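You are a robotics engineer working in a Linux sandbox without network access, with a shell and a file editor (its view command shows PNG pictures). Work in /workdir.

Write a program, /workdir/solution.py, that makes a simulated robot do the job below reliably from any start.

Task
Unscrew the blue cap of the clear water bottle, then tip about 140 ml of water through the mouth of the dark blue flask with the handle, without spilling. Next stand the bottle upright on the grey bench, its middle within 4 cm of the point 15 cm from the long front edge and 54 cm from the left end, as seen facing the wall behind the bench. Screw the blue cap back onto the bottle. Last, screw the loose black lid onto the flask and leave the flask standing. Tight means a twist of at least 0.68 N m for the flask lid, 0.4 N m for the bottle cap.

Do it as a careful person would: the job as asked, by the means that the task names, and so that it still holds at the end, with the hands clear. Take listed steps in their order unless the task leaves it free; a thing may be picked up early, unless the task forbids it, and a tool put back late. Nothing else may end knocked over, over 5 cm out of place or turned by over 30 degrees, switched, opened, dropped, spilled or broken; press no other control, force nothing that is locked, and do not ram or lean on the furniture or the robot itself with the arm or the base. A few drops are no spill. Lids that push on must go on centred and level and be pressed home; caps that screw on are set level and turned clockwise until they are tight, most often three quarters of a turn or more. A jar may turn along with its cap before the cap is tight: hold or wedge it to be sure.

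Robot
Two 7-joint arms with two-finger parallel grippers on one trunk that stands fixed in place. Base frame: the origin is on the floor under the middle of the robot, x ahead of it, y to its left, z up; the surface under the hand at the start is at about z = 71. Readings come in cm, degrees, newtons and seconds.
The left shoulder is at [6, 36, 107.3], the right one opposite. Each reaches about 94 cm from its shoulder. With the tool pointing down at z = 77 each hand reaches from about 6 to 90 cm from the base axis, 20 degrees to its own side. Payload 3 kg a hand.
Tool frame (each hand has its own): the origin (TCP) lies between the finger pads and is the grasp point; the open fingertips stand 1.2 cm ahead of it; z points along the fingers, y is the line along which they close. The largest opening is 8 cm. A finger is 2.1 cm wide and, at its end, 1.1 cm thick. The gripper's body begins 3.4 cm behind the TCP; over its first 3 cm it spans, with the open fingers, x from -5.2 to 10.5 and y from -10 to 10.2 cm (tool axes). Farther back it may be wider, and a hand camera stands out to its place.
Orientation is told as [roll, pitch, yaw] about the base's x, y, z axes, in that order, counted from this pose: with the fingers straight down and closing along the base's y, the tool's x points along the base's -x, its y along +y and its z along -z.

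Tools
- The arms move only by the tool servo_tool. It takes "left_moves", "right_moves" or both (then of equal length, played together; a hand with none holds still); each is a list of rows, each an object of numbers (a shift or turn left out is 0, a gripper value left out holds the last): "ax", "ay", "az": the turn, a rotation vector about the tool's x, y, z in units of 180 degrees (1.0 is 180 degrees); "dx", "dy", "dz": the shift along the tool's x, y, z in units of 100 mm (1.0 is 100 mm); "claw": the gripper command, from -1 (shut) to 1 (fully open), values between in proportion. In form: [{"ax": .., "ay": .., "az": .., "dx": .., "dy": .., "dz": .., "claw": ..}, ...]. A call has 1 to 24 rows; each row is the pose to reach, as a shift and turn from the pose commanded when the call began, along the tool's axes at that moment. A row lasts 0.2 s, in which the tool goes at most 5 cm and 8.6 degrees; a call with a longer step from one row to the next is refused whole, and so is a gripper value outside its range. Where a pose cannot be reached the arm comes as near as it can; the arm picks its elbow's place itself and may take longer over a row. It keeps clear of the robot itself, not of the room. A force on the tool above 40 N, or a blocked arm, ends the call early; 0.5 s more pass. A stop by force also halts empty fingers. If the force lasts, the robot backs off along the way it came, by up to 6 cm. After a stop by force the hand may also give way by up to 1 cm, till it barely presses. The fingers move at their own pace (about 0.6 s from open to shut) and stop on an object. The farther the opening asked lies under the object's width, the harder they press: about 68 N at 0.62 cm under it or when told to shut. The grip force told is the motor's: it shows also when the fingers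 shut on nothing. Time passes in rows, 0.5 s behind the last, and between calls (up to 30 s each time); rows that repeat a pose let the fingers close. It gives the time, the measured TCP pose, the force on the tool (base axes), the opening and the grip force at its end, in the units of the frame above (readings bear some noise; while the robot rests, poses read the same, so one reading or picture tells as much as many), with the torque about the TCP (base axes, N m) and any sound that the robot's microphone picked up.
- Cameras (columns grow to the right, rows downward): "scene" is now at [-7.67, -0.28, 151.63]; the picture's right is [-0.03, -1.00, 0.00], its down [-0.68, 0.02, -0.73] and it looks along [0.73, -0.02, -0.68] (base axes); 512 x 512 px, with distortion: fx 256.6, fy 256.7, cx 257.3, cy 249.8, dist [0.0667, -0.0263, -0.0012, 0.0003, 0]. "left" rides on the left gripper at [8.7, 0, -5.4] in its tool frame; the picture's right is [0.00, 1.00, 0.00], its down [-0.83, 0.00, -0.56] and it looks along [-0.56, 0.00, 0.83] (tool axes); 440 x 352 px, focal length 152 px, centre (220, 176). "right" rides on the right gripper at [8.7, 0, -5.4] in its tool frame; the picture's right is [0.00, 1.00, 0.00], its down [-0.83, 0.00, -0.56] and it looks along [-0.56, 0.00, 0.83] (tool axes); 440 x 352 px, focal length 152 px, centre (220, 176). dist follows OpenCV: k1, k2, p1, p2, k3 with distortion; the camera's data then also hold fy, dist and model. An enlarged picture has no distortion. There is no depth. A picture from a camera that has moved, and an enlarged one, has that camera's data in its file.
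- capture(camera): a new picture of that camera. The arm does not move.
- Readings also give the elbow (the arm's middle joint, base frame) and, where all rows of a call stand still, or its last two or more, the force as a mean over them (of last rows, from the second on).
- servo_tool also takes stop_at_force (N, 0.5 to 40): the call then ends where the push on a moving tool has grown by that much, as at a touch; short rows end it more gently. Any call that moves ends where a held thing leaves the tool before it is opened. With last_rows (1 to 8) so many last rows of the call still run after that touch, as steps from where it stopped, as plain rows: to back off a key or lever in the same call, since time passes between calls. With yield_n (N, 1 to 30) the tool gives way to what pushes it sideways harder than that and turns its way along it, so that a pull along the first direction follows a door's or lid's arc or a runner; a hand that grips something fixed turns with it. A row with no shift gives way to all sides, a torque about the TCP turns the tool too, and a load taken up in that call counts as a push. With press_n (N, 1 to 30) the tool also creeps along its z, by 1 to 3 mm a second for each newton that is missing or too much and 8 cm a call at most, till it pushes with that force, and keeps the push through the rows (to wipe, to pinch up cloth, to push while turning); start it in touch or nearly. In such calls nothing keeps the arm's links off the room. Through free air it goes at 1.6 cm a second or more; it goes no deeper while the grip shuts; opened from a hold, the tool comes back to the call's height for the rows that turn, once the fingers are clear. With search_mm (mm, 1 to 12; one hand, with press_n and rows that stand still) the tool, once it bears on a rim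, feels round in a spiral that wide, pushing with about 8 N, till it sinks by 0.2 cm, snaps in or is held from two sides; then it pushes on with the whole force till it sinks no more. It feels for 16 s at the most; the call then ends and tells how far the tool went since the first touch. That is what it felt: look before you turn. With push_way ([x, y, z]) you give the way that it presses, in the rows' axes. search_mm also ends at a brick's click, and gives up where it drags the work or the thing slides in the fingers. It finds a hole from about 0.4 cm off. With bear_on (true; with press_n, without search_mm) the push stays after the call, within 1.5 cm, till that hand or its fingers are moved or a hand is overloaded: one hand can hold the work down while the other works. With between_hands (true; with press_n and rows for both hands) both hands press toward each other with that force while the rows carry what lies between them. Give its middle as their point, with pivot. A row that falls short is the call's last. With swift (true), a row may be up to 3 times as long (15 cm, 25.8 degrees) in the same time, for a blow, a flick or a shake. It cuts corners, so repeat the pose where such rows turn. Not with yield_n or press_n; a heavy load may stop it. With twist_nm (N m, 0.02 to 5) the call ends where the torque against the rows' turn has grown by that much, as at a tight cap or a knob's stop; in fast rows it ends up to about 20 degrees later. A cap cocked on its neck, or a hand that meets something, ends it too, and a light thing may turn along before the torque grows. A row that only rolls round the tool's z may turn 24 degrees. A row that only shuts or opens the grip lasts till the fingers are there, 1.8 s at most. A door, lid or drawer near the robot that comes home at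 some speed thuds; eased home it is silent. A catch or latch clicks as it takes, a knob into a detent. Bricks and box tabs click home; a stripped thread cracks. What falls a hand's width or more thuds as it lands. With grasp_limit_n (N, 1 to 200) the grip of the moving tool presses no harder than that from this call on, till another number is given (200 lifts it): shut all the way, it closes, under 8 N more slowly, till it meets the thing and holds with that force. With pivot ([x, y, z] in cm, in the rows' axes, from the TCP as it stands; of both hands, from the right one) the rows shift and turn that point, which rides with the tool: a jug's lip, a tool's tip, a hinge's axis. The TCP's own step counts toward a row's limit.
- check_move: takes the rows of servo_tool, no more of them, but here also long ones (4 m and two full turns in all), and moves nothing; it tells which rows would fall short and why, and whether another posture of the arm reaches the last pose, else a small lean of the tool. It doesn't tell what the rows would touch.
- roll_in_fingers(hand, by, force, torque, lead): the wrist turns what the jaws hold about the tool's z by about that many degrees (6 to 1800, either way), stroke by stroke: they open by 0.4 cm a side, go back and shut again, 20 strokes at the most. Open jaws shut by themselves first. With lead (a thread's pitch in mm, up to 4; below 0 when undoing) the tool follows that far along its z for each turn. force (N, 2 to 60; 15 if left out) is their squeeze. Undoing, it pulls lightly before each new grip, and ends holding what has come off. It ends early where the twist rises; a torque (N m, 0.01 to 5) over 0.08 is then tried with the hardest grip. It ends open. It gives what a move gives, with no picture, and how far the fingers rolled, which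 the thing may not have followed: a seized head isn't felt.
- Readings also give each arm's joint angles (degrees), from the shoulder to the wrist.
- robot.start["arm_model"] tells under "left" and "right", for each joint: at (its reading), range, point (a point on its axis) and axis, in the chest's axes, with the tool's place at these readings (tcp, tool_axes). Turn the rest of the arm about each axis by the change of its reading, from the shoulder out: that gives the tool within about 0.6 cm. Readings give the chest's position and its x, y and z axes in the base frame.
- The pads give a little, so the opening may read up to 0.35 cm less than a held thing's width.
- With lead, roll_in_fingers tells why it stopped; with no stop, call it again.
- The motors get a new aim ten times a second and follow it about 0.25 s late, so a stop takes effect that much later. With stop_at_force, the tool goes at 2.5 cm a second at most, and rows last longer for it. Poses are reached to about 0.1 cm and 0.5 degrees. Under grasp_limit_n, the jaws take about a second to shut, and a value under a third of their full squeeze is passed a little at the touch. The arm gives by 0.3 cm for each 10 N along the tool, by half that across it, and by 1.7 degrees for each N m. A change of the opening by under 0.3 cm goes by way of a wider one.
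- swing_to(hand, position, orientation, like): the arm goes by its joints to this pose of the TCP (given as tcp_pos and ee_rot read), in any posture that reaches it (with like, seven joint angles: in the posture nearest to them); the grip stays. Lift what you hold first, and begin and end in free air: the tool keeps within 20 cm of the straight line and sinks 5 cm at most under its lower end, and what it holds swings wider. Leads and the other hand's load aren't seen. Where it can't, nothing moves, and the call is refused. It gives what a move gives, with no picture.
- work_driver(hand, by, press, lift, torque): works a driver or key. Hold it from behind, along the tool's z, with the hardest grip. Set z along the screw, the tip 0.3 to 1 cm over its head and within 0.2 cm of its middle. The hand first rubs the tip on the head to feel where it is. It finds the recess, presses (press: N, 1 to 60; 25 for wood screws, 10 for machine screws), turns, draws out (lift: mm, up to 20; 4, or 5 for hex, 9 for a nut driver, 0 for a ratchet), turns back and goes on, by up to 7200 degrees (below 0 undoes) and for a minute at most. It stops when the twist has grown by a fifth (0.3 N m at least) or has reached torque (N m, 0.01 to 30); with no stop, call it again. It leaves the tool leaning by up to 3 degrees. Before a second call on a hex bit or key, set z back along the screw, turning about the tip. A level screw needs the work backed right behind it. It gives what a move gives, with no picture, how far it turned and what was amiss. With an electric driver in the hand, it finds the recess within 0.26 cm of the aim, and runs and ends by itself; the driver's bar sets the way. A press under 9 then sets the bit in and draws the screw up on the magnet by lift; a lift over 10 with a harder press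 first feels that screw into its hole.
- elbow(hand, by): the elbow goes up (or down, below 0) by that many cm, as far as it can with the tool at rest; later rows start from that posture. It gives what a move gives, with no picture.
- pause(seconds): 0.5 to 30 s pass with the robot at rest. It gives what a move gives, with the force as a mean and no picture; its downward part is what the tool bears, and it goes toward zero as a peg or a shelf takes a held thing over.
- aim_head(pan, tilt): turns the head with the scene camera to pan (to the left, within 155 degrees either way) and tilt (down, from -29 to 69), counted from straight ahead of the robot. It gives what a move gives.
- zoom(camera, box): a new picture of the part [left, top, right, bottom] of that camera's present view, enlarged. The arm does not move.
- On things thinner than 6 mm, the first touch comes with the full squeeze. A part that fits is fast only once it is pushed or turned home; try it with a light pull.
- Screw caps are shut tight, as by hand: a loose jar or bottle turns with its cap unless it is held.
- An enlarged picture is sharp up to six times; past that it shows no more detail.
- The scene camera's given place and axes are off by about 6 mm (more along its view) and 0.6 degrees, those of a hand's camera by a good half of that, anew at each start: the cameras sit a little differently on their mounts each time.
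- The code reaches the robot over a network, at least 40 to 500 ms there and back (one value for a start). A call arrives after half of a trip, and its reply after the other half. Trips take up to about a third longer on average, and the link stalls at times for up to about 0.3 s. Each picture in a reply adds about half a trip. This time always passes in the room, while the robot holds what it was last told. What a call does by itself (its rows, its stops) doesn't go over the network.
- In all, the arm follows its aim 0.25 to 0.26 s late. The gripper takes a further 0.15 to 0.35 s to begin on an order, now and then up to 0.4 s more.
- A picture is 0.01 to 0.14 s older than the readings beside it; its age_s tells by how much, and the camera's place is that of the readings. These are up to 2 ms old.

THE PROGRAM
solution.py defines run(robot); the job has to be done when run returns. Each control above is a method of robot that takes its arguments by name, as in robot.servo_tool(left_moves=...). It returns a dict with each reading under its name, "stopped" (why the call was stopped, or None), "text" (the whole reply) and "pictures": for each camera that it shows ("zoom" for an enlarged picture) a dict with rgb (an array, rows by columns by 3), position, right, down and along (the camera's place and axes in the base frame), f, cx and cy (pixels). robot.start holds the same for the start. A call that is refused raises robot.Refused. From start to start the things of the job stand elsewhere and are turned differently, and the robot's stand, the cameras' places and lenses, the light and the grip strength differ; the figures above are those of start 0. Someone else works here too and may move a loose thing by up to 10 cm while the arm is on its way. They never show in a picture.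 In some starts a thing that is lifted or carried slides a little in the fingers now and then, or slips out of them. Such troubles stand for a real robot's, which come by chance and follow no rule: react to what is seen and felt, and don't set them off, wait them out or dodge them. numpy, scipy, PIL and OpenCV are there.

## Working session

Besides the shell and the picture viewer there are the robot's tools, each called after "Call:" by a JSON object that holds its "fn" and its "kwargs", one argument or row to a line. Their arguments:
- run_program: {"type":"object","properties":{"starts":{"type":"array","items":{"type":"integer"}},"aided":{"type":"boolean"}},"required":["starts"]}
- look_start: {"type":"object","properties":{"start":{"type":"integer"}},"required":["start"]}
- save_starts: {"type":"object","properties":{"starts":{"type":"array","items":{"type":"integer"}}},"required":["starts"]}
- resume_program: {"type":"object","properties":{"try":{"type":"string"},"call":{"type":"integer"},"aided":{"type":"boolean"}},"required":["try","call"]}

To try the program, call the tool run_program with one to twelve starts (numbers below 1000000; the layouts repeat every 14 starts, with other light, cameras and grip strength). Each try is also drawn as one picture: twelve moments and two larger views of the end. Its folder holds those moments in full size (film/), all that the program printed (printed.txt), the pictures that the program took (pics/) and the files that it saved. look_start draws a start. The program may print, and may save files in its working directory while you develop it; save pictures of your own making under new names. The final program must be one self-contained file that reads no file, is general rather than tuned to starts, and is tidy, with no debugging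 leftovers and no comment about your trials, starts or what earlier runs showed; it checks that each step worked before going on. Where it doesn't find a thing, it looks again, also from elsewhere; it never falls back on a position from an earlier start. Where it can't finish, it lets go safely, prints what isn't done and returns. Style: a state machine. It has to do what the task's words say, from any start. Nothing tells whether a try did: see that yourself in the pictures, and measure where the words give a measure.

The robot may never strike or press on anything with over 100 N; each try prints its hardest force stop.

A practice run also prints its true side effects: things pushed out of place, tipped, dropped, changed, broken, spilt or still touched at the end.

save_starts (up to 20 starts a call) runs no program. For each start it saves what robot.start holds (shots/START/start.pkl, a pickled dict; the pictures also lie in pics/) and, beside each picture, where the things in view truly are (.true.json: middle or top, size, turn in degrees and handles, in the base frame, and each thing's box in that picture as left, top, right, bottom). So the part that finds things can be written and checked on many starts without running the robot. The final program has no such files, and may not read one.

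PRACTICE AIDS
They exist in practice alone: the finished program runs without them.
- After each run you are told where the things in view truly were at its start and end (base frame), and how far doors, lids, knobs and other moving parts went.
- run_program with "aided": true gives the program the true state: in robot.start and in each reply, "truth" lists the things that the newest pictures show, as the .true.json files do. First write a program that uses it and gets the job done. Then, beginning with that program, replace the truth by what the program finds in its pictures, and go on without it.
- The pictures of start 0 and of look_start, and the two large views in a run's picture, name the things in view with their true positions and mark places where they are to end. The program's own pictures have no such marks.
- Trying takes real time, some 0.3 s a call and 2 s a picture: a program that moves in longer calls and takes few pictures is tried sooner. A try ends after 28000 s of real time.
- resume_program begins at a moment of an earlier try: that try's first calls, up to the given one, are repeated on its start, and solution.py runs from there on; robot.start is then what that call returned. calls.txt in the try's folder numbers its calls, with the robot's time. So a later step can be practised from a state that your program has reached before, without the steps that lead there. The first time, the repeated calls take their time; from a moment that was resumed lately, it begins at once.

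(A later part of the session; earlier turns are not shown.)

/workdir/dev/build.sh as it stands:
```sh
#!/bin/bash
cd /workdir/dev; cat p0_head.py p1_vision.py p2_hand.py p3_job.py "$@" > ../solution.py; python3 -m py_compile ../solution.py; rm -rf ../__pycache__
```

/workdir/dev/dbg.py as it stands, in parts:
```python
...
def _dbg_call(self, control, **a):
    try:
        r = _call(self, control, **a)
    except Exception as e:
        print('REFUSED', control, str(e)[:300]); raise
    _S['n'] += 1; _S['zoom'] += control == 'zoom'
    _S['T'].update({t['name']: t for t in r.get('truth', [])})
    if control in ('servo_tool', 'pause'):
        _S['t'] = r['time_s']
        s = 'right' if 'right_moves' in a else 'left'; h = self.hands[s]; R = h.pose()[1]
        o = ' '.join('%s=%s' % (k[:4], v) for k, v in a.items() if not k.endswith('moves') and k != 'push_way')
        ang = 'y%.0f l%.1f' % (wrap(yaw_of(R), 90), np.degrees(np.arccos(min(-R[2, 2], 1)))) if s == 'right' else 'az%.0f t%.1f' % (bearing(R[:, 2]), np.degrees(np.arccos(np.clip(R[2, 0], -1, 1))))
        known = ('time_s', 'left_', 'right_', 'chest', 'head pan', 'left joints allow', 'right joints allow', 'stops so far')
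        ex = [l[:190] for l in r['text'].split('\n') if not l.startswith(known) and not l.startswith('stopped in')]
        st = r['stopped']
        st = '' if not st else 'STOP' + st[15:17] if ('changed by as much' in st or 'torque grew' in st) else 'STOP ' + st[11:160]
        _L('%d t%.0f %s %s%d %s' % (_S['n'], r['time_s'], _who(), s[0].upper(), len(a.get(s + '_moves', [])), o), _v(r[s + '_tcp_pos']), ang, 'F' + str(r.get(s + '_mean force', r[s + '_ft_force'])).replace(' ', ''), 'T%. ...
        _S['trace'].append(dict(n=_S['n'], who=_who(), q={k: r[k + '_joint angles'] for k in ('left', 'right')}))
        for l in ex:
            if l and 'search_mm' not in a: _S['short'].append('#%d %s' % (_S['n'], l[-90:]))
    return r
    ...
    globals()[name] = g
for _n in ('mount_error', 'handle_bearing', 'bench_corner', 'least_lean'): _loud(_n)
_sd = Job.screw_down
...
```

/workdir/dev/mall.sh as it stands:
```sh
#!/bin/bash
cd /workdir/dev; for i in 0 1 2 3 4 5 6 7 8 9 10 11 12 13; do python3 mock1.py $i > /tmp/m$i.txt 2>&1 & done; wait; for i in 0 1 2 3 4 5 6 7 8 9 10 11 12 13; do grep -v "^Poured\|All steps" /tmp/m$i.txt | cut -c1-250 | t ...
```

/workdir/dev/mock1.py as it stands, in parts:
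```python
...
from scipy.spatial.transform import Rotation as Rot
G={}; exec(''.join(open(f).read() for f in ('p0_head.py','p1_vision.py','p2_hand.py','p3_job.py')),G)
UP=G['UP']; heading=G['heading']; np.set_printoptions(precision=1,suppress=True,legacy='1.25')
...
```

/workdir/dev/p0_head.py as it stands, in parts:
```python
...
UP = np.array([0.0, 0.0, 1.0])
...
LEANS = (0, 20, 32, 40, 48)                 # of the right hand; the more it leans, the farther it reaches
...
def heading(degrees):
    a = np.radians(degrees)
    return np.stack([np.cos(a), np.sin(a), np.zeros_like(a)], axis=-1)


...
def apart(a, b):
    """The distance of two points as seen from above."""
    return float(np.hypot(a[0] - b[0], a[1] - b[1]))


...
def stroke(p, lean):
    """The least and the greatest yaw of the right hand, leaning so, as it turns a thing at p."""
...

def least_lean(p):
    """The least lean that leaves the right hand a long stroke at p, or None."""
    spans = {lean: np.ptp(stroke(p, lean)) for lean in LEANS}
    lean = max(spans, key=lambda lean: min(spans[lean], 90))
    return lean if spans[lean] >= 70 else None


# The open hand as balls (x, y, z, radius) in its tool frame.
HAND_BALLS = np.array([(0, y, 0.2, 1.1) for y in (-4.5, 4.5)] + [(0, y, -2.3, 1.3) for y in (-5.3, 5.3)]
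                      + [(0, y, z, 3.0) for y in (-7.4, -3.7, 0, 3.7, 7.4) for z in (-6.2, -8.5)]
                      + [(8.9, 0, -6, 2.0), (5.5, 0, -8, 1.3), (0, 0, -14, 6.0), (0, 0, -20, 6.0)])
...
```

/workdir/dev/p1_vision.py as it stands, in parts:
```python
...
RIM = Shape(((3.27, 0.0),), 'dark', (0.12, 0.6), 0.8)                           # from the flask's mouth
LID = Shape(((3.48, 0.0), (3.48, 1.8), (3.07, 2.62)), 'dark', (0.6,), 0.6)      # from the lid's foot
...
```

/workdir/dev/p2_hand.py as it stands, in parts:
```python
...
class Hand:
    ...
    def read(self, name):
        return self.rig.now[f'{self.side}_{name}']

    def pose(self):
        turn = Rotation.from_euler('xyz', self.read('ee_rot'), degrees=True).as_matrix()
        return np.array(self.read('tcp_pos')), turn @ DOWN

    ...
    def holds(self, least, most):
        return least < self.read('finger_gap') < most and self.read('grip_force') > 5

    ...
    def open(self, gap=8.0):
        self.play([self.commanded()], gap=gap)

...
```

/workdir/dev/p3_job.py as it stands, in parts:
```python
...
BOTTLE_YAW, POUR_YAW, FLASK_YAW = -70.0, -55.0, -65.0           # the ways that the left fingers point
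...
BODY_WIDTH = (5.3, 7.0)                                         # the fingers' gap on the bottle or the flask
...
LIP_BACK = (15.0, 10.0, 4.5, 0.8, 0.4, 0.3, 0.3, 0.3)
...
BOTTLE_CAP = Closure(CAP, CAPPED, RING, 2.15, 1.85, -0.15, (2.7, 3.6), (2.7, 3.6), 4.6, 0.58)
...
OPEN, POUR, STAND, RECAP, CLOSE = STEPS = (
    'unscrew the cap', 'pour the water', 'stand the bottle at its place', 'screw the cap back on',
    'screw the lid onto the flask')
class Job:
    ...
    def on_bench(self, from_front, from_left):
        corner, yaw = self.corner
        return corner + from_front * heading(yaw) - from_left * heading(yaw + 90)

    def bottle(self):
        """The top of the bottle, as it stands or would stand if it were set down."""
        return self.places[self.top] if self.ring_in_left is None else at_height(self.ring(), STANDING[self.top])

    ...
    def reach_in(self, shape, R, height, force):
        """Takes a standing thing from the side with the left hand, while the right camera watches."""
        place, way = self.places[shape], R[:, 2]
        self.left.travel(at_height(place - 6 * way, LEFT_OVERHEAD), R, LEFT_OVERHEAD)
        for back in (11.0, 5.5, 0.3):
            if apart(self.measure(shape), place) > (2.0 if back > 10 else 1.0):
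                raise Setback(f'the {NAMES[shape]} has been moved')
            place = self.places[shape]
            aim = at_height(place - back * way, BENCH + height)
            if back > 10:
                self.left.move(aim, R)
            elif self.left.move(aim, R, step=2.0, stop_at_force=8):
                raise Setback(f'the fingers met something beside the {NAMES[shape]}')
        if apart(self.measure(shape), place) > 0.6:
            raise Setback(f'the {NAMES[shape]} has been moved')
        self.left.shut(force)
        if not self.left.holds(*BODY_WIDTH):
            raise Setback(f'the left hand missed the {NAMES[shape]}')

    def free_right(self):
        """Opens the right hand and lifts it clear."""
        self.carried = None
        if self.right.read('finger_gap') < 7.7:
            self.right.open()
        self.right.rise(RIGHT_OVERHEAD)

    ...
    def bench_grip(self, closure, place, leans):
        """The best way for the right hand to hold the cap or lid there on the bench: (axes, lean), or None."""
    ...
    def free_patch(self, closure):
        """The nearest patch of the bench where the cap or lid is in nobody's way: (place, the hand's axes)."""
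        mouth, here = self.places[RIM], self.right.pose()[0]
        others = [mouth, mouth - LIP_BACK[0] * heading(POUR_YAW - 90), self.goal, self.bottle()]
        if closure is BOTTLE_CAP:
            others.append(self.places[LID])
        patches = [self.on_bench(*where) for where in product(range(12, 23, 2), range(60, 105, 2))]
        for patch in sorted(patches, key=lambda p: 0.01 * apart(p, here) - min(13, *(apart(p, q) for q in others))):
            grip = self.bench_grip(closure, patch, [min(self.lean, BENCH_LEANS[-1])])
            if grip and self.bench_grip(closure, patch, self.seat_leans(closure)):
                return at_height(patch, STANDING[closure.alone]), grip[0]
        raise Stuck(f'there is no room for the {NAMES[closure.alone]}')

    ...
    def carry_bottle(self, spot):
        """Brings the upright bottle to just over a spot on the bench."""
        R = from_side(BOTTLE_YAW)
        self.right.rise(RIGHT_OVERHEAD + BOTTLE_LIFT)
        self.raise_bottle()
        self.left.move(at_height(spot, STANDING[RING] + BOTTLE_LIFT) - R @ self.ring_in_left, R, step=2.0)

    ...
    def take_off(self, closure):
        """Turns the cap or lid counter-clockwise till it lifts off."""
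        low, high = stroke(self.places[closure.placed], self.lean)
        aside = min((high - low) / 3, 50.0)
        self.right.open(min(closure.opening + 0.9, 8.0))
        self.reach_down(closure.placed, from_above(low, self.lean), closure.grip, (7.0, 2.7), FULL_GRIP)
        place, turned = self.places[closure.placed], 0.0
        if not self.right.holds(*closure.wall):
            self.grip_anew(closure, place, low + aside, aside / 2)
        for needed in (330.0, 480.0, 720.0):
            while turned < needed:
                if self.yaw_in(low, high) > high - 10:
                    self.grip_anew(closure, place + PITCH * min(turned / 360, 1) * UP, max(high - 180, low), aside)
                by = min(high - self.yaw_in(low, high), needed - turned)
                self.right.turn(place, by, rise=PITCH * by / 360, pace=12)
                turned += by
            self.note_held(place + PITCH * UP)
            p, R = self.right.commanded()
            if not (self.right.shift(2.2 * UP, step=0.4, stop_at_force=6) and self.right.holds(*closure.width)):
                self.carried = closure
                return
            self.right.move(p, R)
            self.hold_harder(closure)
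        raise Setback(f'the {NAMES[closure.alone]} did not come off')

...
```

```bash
            R = Rotation.from_rotvec(np.cross(R @ self.in_right[1], UP)).as_matrix() @ R
            self.right.move(at_height(rest, self.held()[0][2]) - R @ self.in_right[0], R, step=1.0)
            self.right.move(rest + gap * UP - R @ self.in_right[0], R, step=0.2, stop_at_force=4)
        if closure is BOTTLE_CAP and self.carries(closure) and self.held()[0][2] > rest[2] + 0.35:
            self.right.play([self.right.commanded()] * 3, press_n=6, search_mm=4, push_way=self.downward())
        if not self.carries(closure) or self.held()[0][2] > rest[2] + (0.45 if closure is BOTTLE_CAP else 0.8):
            return False
        self.right.open(closure.opening)
        self.carried, self.places[closure.placed] = None, rest
        return True

    def screw_down(self, closure):
        """Turns the cap or lid clockwise till it is tight; tells whether it then sits as it should."""
        seat = self.places[closure.seat]
        self.lean = least_lean(seat + 2 * UP) or LEANS[-1] * (closure is BOTTLE_CAP)
        low, high = stroke(seat + 2 * UP, self.lean)
        aside = -min((high - low) / 3, 50.0)
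        turned, twist, nudges = 0.0, 0.0, 0
        while twist < closure.twist and turned < 620 and nudges < 24:
            if not self.right.holds(*closure.width) or self.yaw_in(low, high) < low + 3:
                sunk = min(PITCH * turned / 360, closure.set_on - closure.tight)
                self.grip_anew(closure, seat + (closure.set_on - sunk) * UP, min(low + 180, high), aside)
            start = self.yaw_in(low, high)
            if twist < 0.13:
                snug = self.right.turn(seat, low - start, pace=10, press_n=6, push_way=self.downward(), twist_nm=0.2)
                twist = 0.25 if snug else 0.0
            else:
                self.right.turn(seat, -float(np.clip(9 * (closure.twist - twist), 1.5, 3.5)))
                twist, nudges = self.right.read('ft_torque')[2], nudges + 1
                if nudges in (10, 17):
                    self.hold_harder(closure)
            turned += start - self.yaw_in(low, high)
        self.right.open(closure.opening)
        p, R = self.right.pose()
        self.right.move(drawn_in(p + 7 * UP, R))
        tight_place = self.places[closure.placed] = seat + closure.tight * UP
        return bool(twist > 0.85 * closure.twist and turned > 150 and self.see(closure.placed, 2.5)
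                    and np.linalg.norm(self.places[closure.placed] - tight_place) < 0.6)

    # ------------------------------------------------------------ states: closing the bottle and the flask

    def take_cap(self):
        if not self.pick_up(BOTTLE_CAP):
            return self.make_way
        return self.set_cap if STAND in self.done and self.lean in self.seat_leans(BOTTLE_CAP) else self.park_cap

    def set_cap(self):
        if not (self.carries(BOTTLE_CAP) and self.set_on(BOTTLE_CAP)):
            return self.park_cap
        self.top = CAPPED
        return self.screw_cap

    def screw_cap(self):
        if not self.screw_down(BOTTLE_CAP):
            print('The cap does not sit tight.')
            return self.unscrew_cap
        self.done.add(RECAP)
        return self.hold_flask

    def hold_flask(self):
        """Takes the flask with the camera below, which leaves the room above it to the right hand."""
        self.free_right()
        self.free_left()
        self.find_handle(FLASK_YAW + 180)
        mouth = self.places[RIM]

        def room(yaw):
            R = from_side(yaw, 180)
            path = [at_height(mouth - back * R[:, 2], BENCH + FLASK_GRIP_HEIGHT) for back in (0, 4, 8, 11)]
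            return min(clearance(p, R, [self.bottle_post(), (self.places[LID] + 3.7 * UP, 3.6)]) for p in path)

        yaws = [y for y in np.arange(-85.0, -54.0, 5.0) if abs(wrap(y - self.handle)) < 55 and room(y) > 1]
        if not yaws or least_lean(mouth + 2 * UP) is None:
            return self.move_flask
        yaw = max(yaws, key=lambda y: min(room(y), 2.5) - 0.02 * abs(y - FLASK_YAW))
        self.watch(RIM, yaw + 180, 13, 8)
        if self.left.pose()[1][2, 0] > 0.5:
            self.left.move(R=from_side(yaw, 90))
        self.reach_in(RIM, from_side(yaw, 180), FLASK_GRIP_HEIGHT, GENTLE_GRIP)     # so it can yield to the lid
        return self.take_lid

    def take_lid(self):
        if not self.pick_up(FLASK_LID):
            return self.move_flask
        return self.set_lid if self.lean in self.seat_leans(FLASK_LID) else self.park_lid

    def set_lid(self):
        return self.screw_lid if self.carries(FLASK_LID) and self.set_on(FLASK_LID) else self.park_lid

    def screw_lid(self):
        self.left.shut(FULL_GRIP)
        if not self.screw_down(FLASK_LID):
            print('The lid does not sit tight.')
            return self.unscrew_lid
        self.done.add(CLOSE)
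        return self.inspect

    def unscrew_lid(self):
        self.free_right()
        self.left.shut(FULL_GRIP)
        self.lean = least_lean(self.places[LID] + 2 * UP) or 0
        self.take_off(FLASK_LID)
        return self.park_lid

    def park_lid(self):
        return self.hold_flask if self.carries(FLASK_LID) and self.put_down(FLASK_LID) else self.find_lid

    def find_lid(self):
        place = self.find_fallen(FLASK_LID)
        if place is None:
            self.free_left()
            self.locate(LID)
        return self.hold_flask if self.places[LID][2] < BENCH + 10 else self.unscrew_lid

    def inspect(self):
        """Takes the hands clear, and looks whether the flask and the bottle still stand as they should."""
        self.free_right()
        self.free_left()
        self.hover(self.places[LID] + 16 * UP, from_above(bearing(self.places[LID] - SHOULDER)))
        if not (self.see(LID, 2.5) or self.see(LID, 13) or self.see(LID, 13, 'scene')):
            self.done.discard(CLOSE)
            raise Stuck('the closed flask is not seen standing')
        if apart(self.watch(CAPPED, bearing(self.bottle() - SHOULDER), 12, 6), self.goal) > 3:
            self.done.discard(STAND)
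            return self.take_bottle
        self.go_to_lookout(LOOKOUTS[0])
        return None

    # ------------------------------------------------------------ running

    def let_go(self):
        """Sets down what the hands carry and takes them clear."""
        troubles = (Setback, Stuck, self.rig.robot.Refused)
        with suppress(*troubles):
            if self.ring_in_left is not None and self.left.holds(*BODY_WIDTH):
                self.right_bottle()
                self.left.shift(-6 * UP, step=0.3, stop_at_force=4)
        with suppress(*troubles):
            if self.carried and self.carries(self.carried):
                self.put_down(self.carried)
        with suppress(*troubles):
            self.free_right()
        with suppress(*troubles):
            if self.goal is not None:
                self.free_left()

    def run(self):
        state, visits = self.survey, Counter()
        try:
            while state:
                visits[state] += 1
                if visits[state] > 6:
                    raise Stuck(f'the step "{state.__name__}" keeps failing')
                try:
                    state = state()
                except (Setback, self.rig.robot.Refused) as setback:
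                    print(f'Trying "{state.__name__}" anew: {setback}.')
        except Stuck as reason:
            print(f'Giving up: {reason}.')
            self.let_go()
        left = [step for step in STEPS if step not in self.done]
        print('Not done: ' + '; '.join(left) + '.' if left else 'All steps are done.')


def run(robot):
    Job(robot).run()
E
sed -i 's/def shut(self, force=200.0):/def shut(self, force):/' p2_hand.py
python3 - <<'E'
s=open('mock1.py').read()
s=s.replace("fetch_cap set_cap","park_cap find_cap make_way take_cap park_lid find_lid set_cap")
s=s.replace("if len(seq)!=15","if len(seq)!=16")
# drop things on release, and slips
s=s.replace("""            s.gap[h]=(rows[-1]['claw']+1)*4; s.held[h]=None; s.t+=.8
""","""            s.gap[h]=(rows[-1]['claw']+1)*4; s.held[h]=None; s.t+=.8
            if n in s.turn and s.o[n][0][2]<76 and s.gap[h]>1:
                s.o[n]=[G['at_height'](s.o[n][0],72.35 if n=='cap' else 71),np.eye(3)]; print('   laid',n,s.o[n][0]-s.front,'yaw %.0f lean %.0f'%(G['yaw_of'](R),np.degrees(np.arccos(-R[2,2]))))
""")
s=s.replace("""            for mv in list(s.moves):
                if mv[0]==s.state and""","""            for mv in list(s.moves):
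                if mv[0]==s.state and len(mv)==4:
                    if n==mv[1] and p[2]>mv[3]:
                        s.moves.remove(mv); s.held[h]=None; s.gap[h]=0; s.turn[n]=-1
                        s.o[n]=[G['at_height'](s.o['bottle' if n=='cap' else 'flask'][0]+[*mv[2],0],72.35 if n=='cap' else 71),np.eye(3)]; return s.reply(stopped='left the tool')
                elif mv[0]==s.state and""")
s=s.replace("""                    B=G['HAND_BALLS']; G['HAND_BALLS']=B[2:]; c=G['clearance'](p,R,[(s.o[m][0]+top*UP,rad if h=='left' or m=='flask' else 1.7)]); G['HAND_BALLS']=B""",
"""                    C,rr=s.balls(h); C,rr=np.delete(C,[40,41],0),np.delete(rr,[40,41]); tp=s.o[m][0]+top*UP; rd=rad if h=='left' or m=='flask' else 1.7
                    c=np.min(np.hypot(np.maximum(np.linalg.norm((C-tp)[:,:2],axis=1)-rd,0),np.maximum(C[:,2]-tp[2],0))-rr)""")
open('mock1.py','w').write(s)
E
./mall.sh
```

```text
== start 0 ()    laid cap [  9.  -12.    1.3] yaw -270 lean 20    survey calibrate move_flas take_bott unscrew_c park_cap lift_bott pour stand_bot take_cap set_cap screw_cap hold_flas take_lid set_lid screw_lid inspect end 553 screw_cap:6(25) set_lid:7(45) screw_lid:3(45) 
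== start 1 ()    laid cap [  9.  -32.    1.3] yaw -267 lean 0    survey calibrate move_flas take_bott unscrew_c park_cap lift_bott pour stand_bot take_cap set_cap screw_cap hold_flas take_lid set_lid screw_lid inspect end 538 unscrew_cap:7(25) screw_cap:6(25) set_lid:7(45) screw_lid:3(45) 
== start 2 ()    laid cap [  9.  -12.    1.3] yaw -244 lean 0    survey calibrate move_flas take_bott unscrew_c park_cap lift_bott pour stand_bot take_cap set_cap screw_cap hold_flas take_lid set_lid screw_lid inspect end 536 unscrew_cap:6(25) screw_cap:6(25) set_lid:7(45) screw_lid:3(45) 
== start 3 ()    laid cap [  9.  -32.    1.3] yaw -262 lean 0    survey calibrate move_flas take_bott unscrew_c park_cap lift_bott pour stand_bot take_cap set_cap screw_cap hold_flas take_lid set_lid screw_lid inspect end 535 screw_cap:6(25) set_lid:7(45) screw_lid:3(45) 
== start 4 ()    laid cap [  9.  -10.    1.3] yaw -237 lean 0    MOCK ('short', 'left', 'inspect') [ 39.1  13.5 103.9] 0.6 0.6 [   0.  -27.   15.  173.  127.   75. -150.]    survey calibrate move_flas take_bott unscrew_c park_cap lift_bott pour stand_bot take_cap set_cap screw_cap hold_flas take_lid set_lid screw_lid inspect end 540 unscrew_cap:5(25) screw_cap:6(25) set_lid:6(45) screw_lid:3(45) inspect:8(25) 
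== start 5 ()    laid cap [  9.  -32.    1.3] yaw 10 lean 20    survey calibrate move_flas take_bott unscrew_c park_cap lift_bott pour stand_bot take_cap set_cap screw_cap hold_flas take_lid set_lid screw_lid inspect end 574 screw_cap:7(25) set_lid:7(45) screw_lid:3(45) 
== start 6 ()    laid cap [  9.  -12.    1.3] yaw -244 lean 0    survey calibrate move_flas take_bott unscrew_c park_cap lift_bott pour stand_bot take_cap set_cap screw_cap hold_flas take_lid set_lid screw_lid inspect end 538 unscrew_cap:7(25) screw_cap:6(25) set_lid:7(45) screw_lid:3(45) 
== start 7 ()    laid cap [  9.  -32.    1.3] yaw 2 lean 32    survey calibrate move_flas take_bott unscrew_c park_cap lift_bott pour stand_bot take_cap set_cap screw_cap hold_flas take_lid set_lid screw_lid inspect end 568 screw_cap:7(25) set_lid:7(45) screw_lid:3(45) 
== start 8 ()    laid cap [  9.  -12.    1.3] yaw -242 lean 0    survey calibrate move_flas take_bott unscrew_c park_cap lift_bott pour stand_bot take_cap set_cap screw_cap hold_flas take_lid set_lid screw_lid inspect end 538 unscrew_cap:6(25) set_lid:7(45) screw_lid:3(45) 
== start 9 ()    laid cap [  9.  -32.    1.3] yaw -257 lean 0    survey calibrate move_flas take_bott unscrew_c park_cap lift_bott pour stand_bot take_cap set_cap screw_cap hold_flas take_lid set_lid screw_lid inspect end 539 unscrew_cap:5(25) screw_cap:6(25) set_lid:7(45) screw_lid:3(45) inspect:8(25) 
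== start 10 ()    laid cap [  9.  -10.    1.3] yaw 90 lean 20    survey calibrate move_flas take_bott unscrew_c park_cap lift_bott pour stand_bot take_cap set_cap screw_cap hold_flas take_lid set_lid screw_lid inspect end 552 screw_cap:6(25) set_lid:7(45) screw_lid:3(45) 
== start 11 ()    laid cap [  9.  -12.    1.3] yaw -244 lean 0    survey calibrate move_flas take_bott unscrew_c park_cap lift_bott pour stand_bot take_cap set_cap screw_cap hold_flas take_lid set_lid screw_lid inspect end 535 unscrew_cap:6(25) screw_cap:6(25) set_lid:7(45) screw_lid:3(45) 
== start 12 ()    laid cap [  9.  -32.    1.3] yaw -262 lean 0    survey calibrate move_flas take_bott unscrew_c park_cap lift_bott pour stand_bot take_cap set_cap screw_cap hold_flas take_lid set_lid screw_lid inspect end 541 unscrew_cap:6(25) screw_cap:6(25) set_lid:7(45) screw_lid:3(45) 
== start 13 ()    laid cap [  9.  -32.    1.3] yaw -263 lean 0    survey calibrate move_flas take_bott unscrew_c park_cap lift_bott pour stand_bot take_cap set_cap screw_cap hold_flas take_lid set_lid screw_lid inspect end 540 unscrew_cap:6(25) screw_cap:6(25) set_lid:7(45) screw_lid:3(45) 
```

```bash
cd /workdir/dev; python3 - <<'E'
s=open('p3_job.py').read()
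a=s.index("        mouth, here = self.places[RIM], self.right.pose()[0]"); b=s.index("            grip = self.bench_grip(closure, patch, [min")
s=s[:a]+'''        mouth, here = self.places[RIM], self.right.pose()[0]
        shunned = [(p, 13.0) for p in (mouth, mouth + LIP_BACK[0] * heading(POUR_YAW + 90), self.goal, self.bottle())]
        if closure is BOTTLE_CAP:
            shunned.append((self.places[LID], 10.0))

        def cost(patch):
            return 0.05 * apart(patch, here) + sum(max(gap - apart(patch, p), 0.0) for p, gap in shunned)

        for patch in sorted((self.on_bench(*p) for p in product(range(12, 21, 2), range(60, 111, 2))), key=cost):
'''+s[b:]
open('p3_job.py','w').write(s)
s=open('mock1.py').read()
s=s.replace("if len(seq)!=16","if len(seq)!=17")
open('mock1.py','w').write(s)
s=open('dbg.py').read()
s=s.replace("if l and 'search_mm' not in a:","if l and 'search_mm' not in a and 'hardest press' not in l:")
open('dbg.py','w').write(s)
E
./mall.sh; grep -h "ardest" ../runs/012_start20[01]/* 2>/dev/null | sort | uniq -c | head -5 | cut -c1-300
```

```text
== start 0 ()    laid cap [  5.  -12.    1.3] yaw -270 lean 20     end 551 screw_cap:6(25) set_lid:7(45) screw_lid:3(45) 
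== start 1 ()    laid cap [  7.  -16.    1.3] yaw -253 lean 0     end 534 unscrew_cap:7(25) screw_cap:6(25) set_lid:7(45) screw_lid:3(45) 
== start 2 ()    laid cap [  7.  -14.    1.3] yaw -245 lean 0     end 536 unscrew_cap:6(25) screw_cap:6(25) set_lid:7(45) screw_lid:3(45) 
== start 3 ()    laid cap [  7.  -16.    1.3] yaw -247 lean 0     end 534 screw_cap:6(25) set_lid:7(45) screw_lid:3(45) 
== start 4 ()    laid cap [  7.  -14.    1.3] yaw -239 lean 0    MOCK ('short', 'left', 'inspect') [ 39.1  13.5 103.9] 0.6 0.6 [   0.  -27.   15.  173.  127.   75. -150.]     end 540 unscrew_cap:5(25) screw_cap:6(25) set_lid:6(45) screw_lid:3(45) inspect:8(25) 
== start 5 ()    laid cap [  7.  -14.    1.3] yaw 70 lean 20     end 570 screw_cap:7(25) set_lid:7(45) screw_lid:3(45) 
== start 6 ()    laid cap [  7.  -14.    1.3] yaw -245 lean 0     end 537 unscrew_cap:7(25) screw_cap:6(25) set_lid:7(45) screw_lid:3(45) 
== start 7 ()    laid cap [  5.  -12.    1.3] yaw 82 lean 32     end 564 screw_cap:7(25) set_lid:7(45) screw_lid:3(45) 
== start 8 ()    laid cap [  7.  -14.    1.3] yaw -243 lean 0     end 538 unscrew_cap:6(25) set_lid:7(45) screw_lid:3(45) 
== start 9 ()    laid cap [  7.  -14.    1.3] yaw -241 lean 0     end 537 unscrew_cap:5(25) screw_cap:6(25) set_lid:7(45) screw_lid:3(45) inspect:8(25) 
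== start 10 ()    laid cap [  5.  -12.    1.3] yaw 90 lean 20     end 553 screw_cap:6(25) set_lid:7(45) screw_lid:3(45) 
== start 11 ()    laid cap [  7.  -14.    1.3] yaw -245 lean 0     end 535 unscrew_cap:6(25) screw_cap:6(25) set_lid:7(45) screw_lid:3(45) 
== start 12 ()    laid cap [  7.  -14.    1.3] yaw -245 lean 0     end 539 unscrew_cap:6(25) screw_cap:6(25) set_lid:7(45) screw_lid:3(45) 
== start 13 ()    laid cap [  7.  -14.    1.3] yaw -247 lean 0     end 538 unscrew_cap:6(25) screw_cap:6(25) set_lid:7(45) screw_lid:3(45) 
```

```bash
cd /workdir/dev; python3 - <<'E'
s=open('p0_head.py').read()
a=s.index('def least_lean'); b=s.index('# The open hand as balls')
s=s[:a]+'''def least_lean(p):
    """The least lean that leaves the right hand a long stroke at p."""
    return max(LEANS, key=lambda lean: min(np.ptp(stroke(p, lean)), 90))


def can_turn(p):
    return np.ptp(stroke(p, least_lean(p))) >= 70


'''+s[b:]
open('p0_head.py','w').write(s)
s=open('p3_job.py').read()
def rep(a,b):
    global s
    assert s.count(a)==1,(a,s.count(a)); s=s.replace(a,b)
rep('''        self.free_right()
        self.lean = least_lean(self.bottle())
        if self.lean is None:
            return self.stand_bottle
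''','''        self.free_right()
        if not can_turn(self.bottle()):
            return self.stand_bottle
''')
rep('''        low, high = stroke(self.places[closure.placed], self.lean)
''','''        self.lean = least_lean(self.places[closure.placed])
        low, high = stroke(self.places[closure.placed], self.lean)
''')
rep("least_lean(seat + 2 * UP) or LEANS[-1] * (closure is BOTTLE_CAP)","least_lean(seat + 2 * UP)")
rep("least_lean(mouth + 2 * UP) is None","not can_turn(mouth + 2 * UP)")
rep("        self.lean = least_lean(self.places[LID] + 2 * UP) or 0\n","")
rep('''        self.done.discard(STAND)
        self.carry_bottle(self.on''','''        if not self.left.holds(*BODY_WIDTH):
            return self.take_bottle
        self.done.discard(STAND)
        self.carry_bottle(self.on''')
open('p3_job.py','w').write(s)
s=open('dbg.py').read()
s=s.replace(", 'bench_corner', 'least_lean')",", 'bench_corner')")
open('dbg.py','w').write(s)
E
./mall.sh | cut -c1-200; ./build.sh dbg.py
```

```text
== start 0 ()    laid cap [  5.  -12.    1.3] yaw -270 lean 20     end 538 set_lid:7(45) screw_lid:3(45) 
== start 1 ()    laid cap [  7.  -16.    1.3] yaw -253 lean 0     end 518 unscrew_cap:7(25) set_lid:7(45) screw_lid:3(45) 
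== start 2 ()    laid cap [  7.  -14.    1.3] yaw -245 lean 0     end 516 unscrew_cap:6(25) set_lid:7(45) screw_lid:3(45) 
== start 3 ()    laid cap [  7.  -16.    1.3] yaw -247 lean 0     end 514 set_lid:7(45) screw_lid:3(45) 
== start 4 ()    laid cap [  7.  -14.    1.3] yaw -239 lean 0    MOCK ('short', 'left', 'inspect') [ 39.1  13.5 103.9] 0.6 0.6 [   0.  -27.   15.  173.  127.   75. -150.]     end 521 unscrew_cap:5(25)
== start 5 ()    laid cap [  7.  -14.    1.3] yaw 70 lean 20     end 570 screw_cap:7(25) set_lid:7(45) screw_lid:3(45) 
== start 6 ()    laid cap [  7.  -14.    1.3] yaw -245 lean 0     end 518 unscrew_cap:7(25) set_lid:7(45) screw_lid:3(45) 
== start 7 ()    laid cap [  5.  -12.    1.3] yaw 82 lean 32     end 564 screw_cap:7(25) set_lid:7(45) screw_lid:3(45) 
== start 8 ()    laid cap [  7.  -14.    1.3] yaw -243 lean 0     end 538 unscrew_cap:6(25) set_lid:7(45) screw_lid:3(45) 
== start 9 ()    laid cap [  7.  -14.    1.3] yaw -241 lean 0     end 521 unscrew_cap:5(25) set_lid:7(45) screw_lid:3(45) inspect:8(25) 
== start 10 ()    laid cap [  5.  -12.    1.3] yaw 90 lean 20     end 538 set_lid:7(45) screw_lid:3(45) 
== start 11 ()    laid cap [  7.  -14.    1.3] yaw -245 lean 0     end 517 unscrew_cap:6(25) set_lid:7(45) screw_lid:3(45) 
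== start 12 ()    laid cap [  7.  -14.    1.3] yaw -245 lean 0     end 521 unscrew_cap:6(25) set_lid:7(45) screw_lid:3(45) 
== start 13 ()    laid cap [  7.  -14.    1.3] yaw -247 lean 0     end 517 unscrew_cap:6(25) set_lid:7(45) screw_lid:3(45) 
```

Call:
{"fn": "run_program", "kwargs": {
  "starts": [201,205,210,217,218,220],
  "aided": true
}}

```text
start 201: the program ran to its end; ended at 515 s after 260 calls; force stops 0; side effects: none; picture: runs/014_start201/film.png
truly, at the start (base frame, cm): water bottle middle [66.4, 20.5, 82.5], turned -18.0 degrees; flask middle [77.6, 0.7, 79.5], turned -105.0 degrees; bench front top [75.0, 4.0, 71.0], turned -90.0 degrees; bottle cap middle [66.4, 20.5, 93.6], turned -18.0 degrees; flask lid middle [74.0, -17.9, 72.8], turned -90.0 degrees
truly, at the end (base frame, cm): water bottle middle [74.9, 18.6, 82.5], turned -25.0 degrees; flask middle [68.2, -3.2, 79.5], turned -96.0 degrees; bench front top [75.0, 4.0, 71.0], turned -90.0 degrees; bottle cap middle [74.9, 18.6, 93.7], turned 58.0 degrees; flask lid middle [68.3, -1.1, 89.9], turned -66.0 degrees
truly, parts that move: right front corner flap turns from 0 (shut) to 90 (open) degrees: 0 at the start, 0 to 0 on the way, 0 at the end; right front corner flap turns from 0 (shut) to 90 (open) degrees: 0 at the start, 0 to 0 on the way, 0 at the end; front wall turns from 0 (shut) to 90 (open) degrees: 0 at the start, 0 to 0 on the way, 0 at the end; front wall turns from 0 (shut) to 90 (open) degrees: 0 at the start, 0 to 0 on the way, 0 at the end; right front corner flap tab turns from 0 (shut) to 60 (open) degrees: 0.1 at the start, 0.1 to 0.1 on the way, 0.1 at the end; left front corner flap tab turns from 0 (shut) to 60 (open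) degrees: -0 at the start, -0 to -0 on the way, 0 at the end; left front corner flap turns from 0 (shut) to 90 (open) degrees: 3.6 at the start, 3.6 to 3.6 on the way, 3.6 at the end; left front corner flap turns from 0 (shut) to 90 (open) degrees: 1.1 at the start, 1.1 to 1.1 on the way, 1.1 at the end
#120 Poured about 140 ml.
#185 screwed cap True T ['0.61 '] off [-0.09,-0.04,0.05]
#249 screwed lid True T ['1.01 '] off [0.11,-0.09,0.01]
#260 All steps are done.
sim 515 real 1310

start 205: the program ran to its end; ended at 482 s after 238 calls; force stops 0; side effects: none; picture: runs/014_start205/film.png
truly, at the start (base frame, cm): water bottle middle [46.9, 24.2, 82.5], turned -91.0 degrees; flask middle [66.4, 10.4, 79.5], turned 69.0 degrees; bench front top [55.0, 9.0, 71.0], turned -90.0 degrees; bottle cap middle [46.9, 24.2, 93.6], turned -91.0 degrees
truly, at the end (base frame, cm): water bottle middle [56.2, 23.0, 82.5], turned -86.0 degrees; flask middle [50.6, 2.5, 79.5], turned -35.0 degrees; bench front top [55.0, 9.0, 71.0], turned -90.0 degrees; bottle cap middle [56.2, 23.0, 93.7], turned 7.0 degrees; flask lid middle [48.9, 3.7, 89.9], turned -66.0 degrees
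truly, parts that move: right front corner flap turns from 0 (shut) to 90 (open) degrees: 0 at the start, 0 to 0 on the way, 0 at the end; right front corner flap tab turns from 0 (shut) to 60 (open) degrees: 0.1 at the start, 0.1 to 0.1 on the way, 0.1 at the end; right front corner flap turns from 0 (shut) to 90 (open) degrees: 0 at the start, 0 to 0 on the way, 0 at the end; right front corner flap turns from 0 (shut) to 90 (open) degrees: 0 at the start, 0 to 0 on the way, 0 at the end; front wall turns from 0 (shut) to 90 (open) degrees: 0 at the start, 0 to 0 on the way, 0 at the end; front wall turns from 0 (shut) to 90 (open) degrees: 0 at the start, 0 to 0 on the way, 0 at the end; left front corner flap turns from 0 (shut) to 90 (open) degrees: 3.6 at the start, 3.6 to 3.6 on the way, 3.6 at the end; right side wall turns from 0 (shut) to 90 (open) degrees: 0 at the start, 0 to 0 on the way, 0 at the end
#107 Poured about 134 ml.
#160 screwed cap True T ['0.59 '] off [0.11,0.01,0.03]
#227 screwed lid True T ['1.08 '] off [0.18,-0.02,-0.03]
#238 All steps are done.
sim 482 real 1258

start 210: the program ran to its end; ended at 549 s after 254 calls; force stops 0; side effects: none; picture: runs/014_start210/film.png
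truly, at the start (base frame, cm): water bottle middle [65.5, 16.9, 82.5], turned 157.0 degrees; flask middle [52.1, 3.5, 79.5], turned 13.0 degrees; bench front top [60.0, -1.0, 71.0], turned -90.0 degrees; bottle cap middle [65.5, 16.9, 93.6], turned 157.0 degrees
truly, at the end (base frame, cm): water bottle middle [62.2, 14.7, 82.5], turned 155.0 degrees; flask middle [55.5, -6.9, 79.5], turned -28.0 degrees; bench front top [60.0, -1.0, 71.0], turned -90.0 degrees; bottle cap middle [62.2, 14.7, 93.7], turned -116.0 degrees; flask lid middle [53.7, -5.8, 89.9], turned -58.0 degrees
truly, parts that move: front wall turns from 0 (shut) to 90 (open) degrees: 0 at the start, 0 to 0 on the way, 0 at the end; left front corner flap turns from 0 (shut) to 90 (open) degrees: 3.6 at the start, 3.6 to 3.6 on the way, 3.6 at the end; right front corner flap turns from 0 (shut) to 90 (open) degrees: 0 at the start, 0 to 0 on the way, 0 at the end; left front corner flap turns from 0 (shut) to 90 (open) degrees: 3.6 at the start, 3.6 to 3.6 on the way, 3.6 at the end; left front corner flap turns from 0 (shut) to 90 (open) degrees: 1.1 at the start, 1.1 to 1.1 on the way, 1.1 at the end; left side wall turns from 0 (shut) to 90 (open) degrees: 2.2 at the start, 2.2 to 2.2 on the way, 2.2 at the end; front wall turns from 0 (shut) to 90 (open) degrees: 0 at the start, 0 to 0 on the way, 0 at the end; left front corner flap turns from 0 (shut) to 90 (open) degrees: 178.2 at the start, 178.2 to 178.2 on the way, 178.2 at the end
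#122 Poured about 136 ml.
#177 screwed cap True T ['0.60 '] off [0.10,-0.12,-0.01]
#243 screwed lid True T ['0.96 '] off [0.10,-0.02,-0.03]
#254 All steps are done.
sim 549 real 1397

start 217: the program ran to its end; ended at 531 s after 262 calls; force stops 0; side effects: none; picture: runs/014_start217/film.png
truly, at the start (base frame, cm): water bottle middle [68.3, 20.7, 82.5], turned 140.0 degrees; flask middle [74.4, 4.3, 79.5], turned -21.0 degrees; bench front top [75.0, 4.0, 71.0], turned -90.0 degrees; bottle cap middle [68.3, 20.7, 93.6], turned 140.0 degrees
truly, at the end (base frame, cm): water bottle middle [75.1, 19.2, 82.5], turned 139.0 degrees; flask middle [71.5, -0.2, 79.5], turned -36.0 degrees; bottle cap middle [75.1, 19.2, 93.7], turned -95.0 degrees
truly, parts that move: front wall turns from 0 (shut) to 90 (open) degrees: 0 at the start, 0 to 0 on the way, 0 at the end; front wall turns from 0 (shut) to 90 (open) degrees: 0 at the start, 0 to 0 on the way, 0 at the end; left front corner flap tab turns from 0 (shut) to 60 (open) degrees: -0 at the start, -0 to -0 on the way, 0 at the end; right front corner flap turns from 0 (shut) to 90 (open) degrees: 0 at the start, 0 to 0 on the way, 0 at the end; front wall turns from 0 (shut) to 90 (open) degrees: 0 at the start, 0 to 0 on the way, 0 at the end; right front corner flap turns from 0 (shut) to 90 (open) degrees: 0 at the start, 0 to 0 on the way, 0 at the end; right front corner flap turns from 0 (shut) to 90 (open) degrees: 0 at the start, 0 to 0 on the way, 0 at the end; left front corner flap turns from 0 (shut) to 90 (open) degrees: 3.6 at the start, 3.6 to 3.6 on the way, 3.6 at the end
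#122 Poured about 137 ml.
#185 screwed cap True T ['0.60 '] off [-0.06,-0.07,0.05]
#251 screwed lid True T ['0.96 '] off [0.01,-0.04,-0.10]
#262 All steps are done.
sim 530 real 1364

start 218: the program ran to its end; ended at 476 s after 234 calls; force stops 0; side effects: none; picture: runs/014_start218/film.png
truly, at the start (base frame, cm): water bottle middle [54.2, 25.0, 82.5], turned 8.0 degrees; flask middle [58.6, 10.0, 79.5], turned -170.0 degrees; bench front top [60.0, 9.0, 71.0], turned -90.0 degrees; bottle cap middle [54.2, 25.0, 93.6], turned 8.0 degrees
truly, at the end (base frame, cm): water bottle middle [60.6, 23.6, 82.5], turned 5.0 degrees; flask middle [53.5, 1.6, 79.5], turned -87.0 degrees; bench front top [60.0, 9.0, 71.0], turned -90.0 degrees; bottle cap middle [60.6, 23.6, 93.7], turned 38.0 degrees; flask lid middle [53.3, 3.7, 89.9], turned -61.0 degrees
truly, parts that move: right front corner flap turns from 0 (shut) to 90 (open) degrees: 0 at the start, 0 to 0 on the way, 0 at the end; front wall turns from 0 (shut) to 90 (open) degrees: 0 at the start, 0 to 0 on the way, 0 at the end; front wall turns from 0 (shut) to 90 (open) degrees: 0 at the start, 0 to 0 on the way, 0 at the end; front wall turns from 0 (shut) to 90 (open) degrees: 0 at the start, 0 to 0 on the way, 0 at the end; left front corner flap tab turns from 0 (shut) to 60 (open) degrees: -0 at the start, -0 to -0 on the way, -0 at the end; left front corner flap turns from 0 (shut) to 90 (open) degrees: 3.6 at the start, 3.6 to 3.6 on the way, 3.6 at the end; left front corner flap turns from 0 (shut) to 90 (open) degrees: 1.1 at the start, 1.1 to 1.1 on the way, 1.1 at the end; left front corner flap turns from 0 (shut) to 90 (open) degrees: 3.6 at the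 start, 3.6 to 3.6 on the way, 3.6 at the end
#101 Poured about 138 ml.
#151 screwed cap True T ['0.59 '] off [-0.00,-0.01,0.05]
#223 screwed lid True T ['0.99 '] off [-0.02,0.01,-0.04]
#234 All steps are done.
sim 476 real 1198

start 220: the program ran to its end; ended at 509 s after 237 calls; force stops 0; side effects: none; picture: runs/014_start220/film.png
truly, at the start (base frame, cm): water bottle middle [63.7, 18.1, 82.5], turned -18.0 degrees; flask middle [70.6, 1.2, 79.5], turned -173.0 degrees; bench front top [60.0, 4.0, 71.0], turned -90.0 degrees; bottle cap middle [63.7, 18.1, 93.6], turned -18.0 degrees
truly, at the end (base frame, cm): water bottle middle [60.7, 19.1, 82.5], turned -19.0 degrees; flask middle [53.3, -2.7, 79.5], turned -93.0 degrees; bench front top [60.0, 4.0, 71.0], turned -90.0 degrees; bottle cap middle [60.7, 19.1, 93.7], turned 71.0 degrees; flask lid middle [53.4, -0.6, 89.9], turned -69.0 degrees
truly, parts that move: right front corner flap turns from 0 (shut) to 90 (open) degrees: 0 at the start, 0 to 0 on the way, 0 at the end; right front corner flap tab turns from 0 (shut) to 60 (open) degrees: 0.1 at the start, 0.1 to 0.1 on the way, 0.1 at the end; right front corner flap turns from 0 (shut) to 90 (open) degrees: 0 at the start, 0 to 0 on the way, 0 at the end; right front corner flap turns from 0 (shut) to 90 (open) degrees: 0 at the start, 0 to 0 on the way, 0 at the end; front wall turns from 0 (shut) to 90 (open) degrees: 0 at the start, 0 to 0 on the way, 0 at the end; front wall turns from 0 (shut) to 90 (open) degrees: 0 at the start, 0 to 0 on the way, 0 at the end; left front corner flap tab turns from 0 (shut) to 60 (open) degrees: -0 at the start, -0 to -0 on the way, 0 at the end; left front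 corner flap turns from 0 (shut) to 90 (open) degrees: 3.6 at the start, 3.6 to 3.6 on the way, 3.6 at the end
#107 Poured about 137 ml.
#161 screwed cap True T ['0.58 '] off [0.09,0.04,-0.01]
#226 screwed lid True T ['1.12 '] off [0.05,-0.09,-0.10]
#237 All steps are done.
sim 508 real 1298
```

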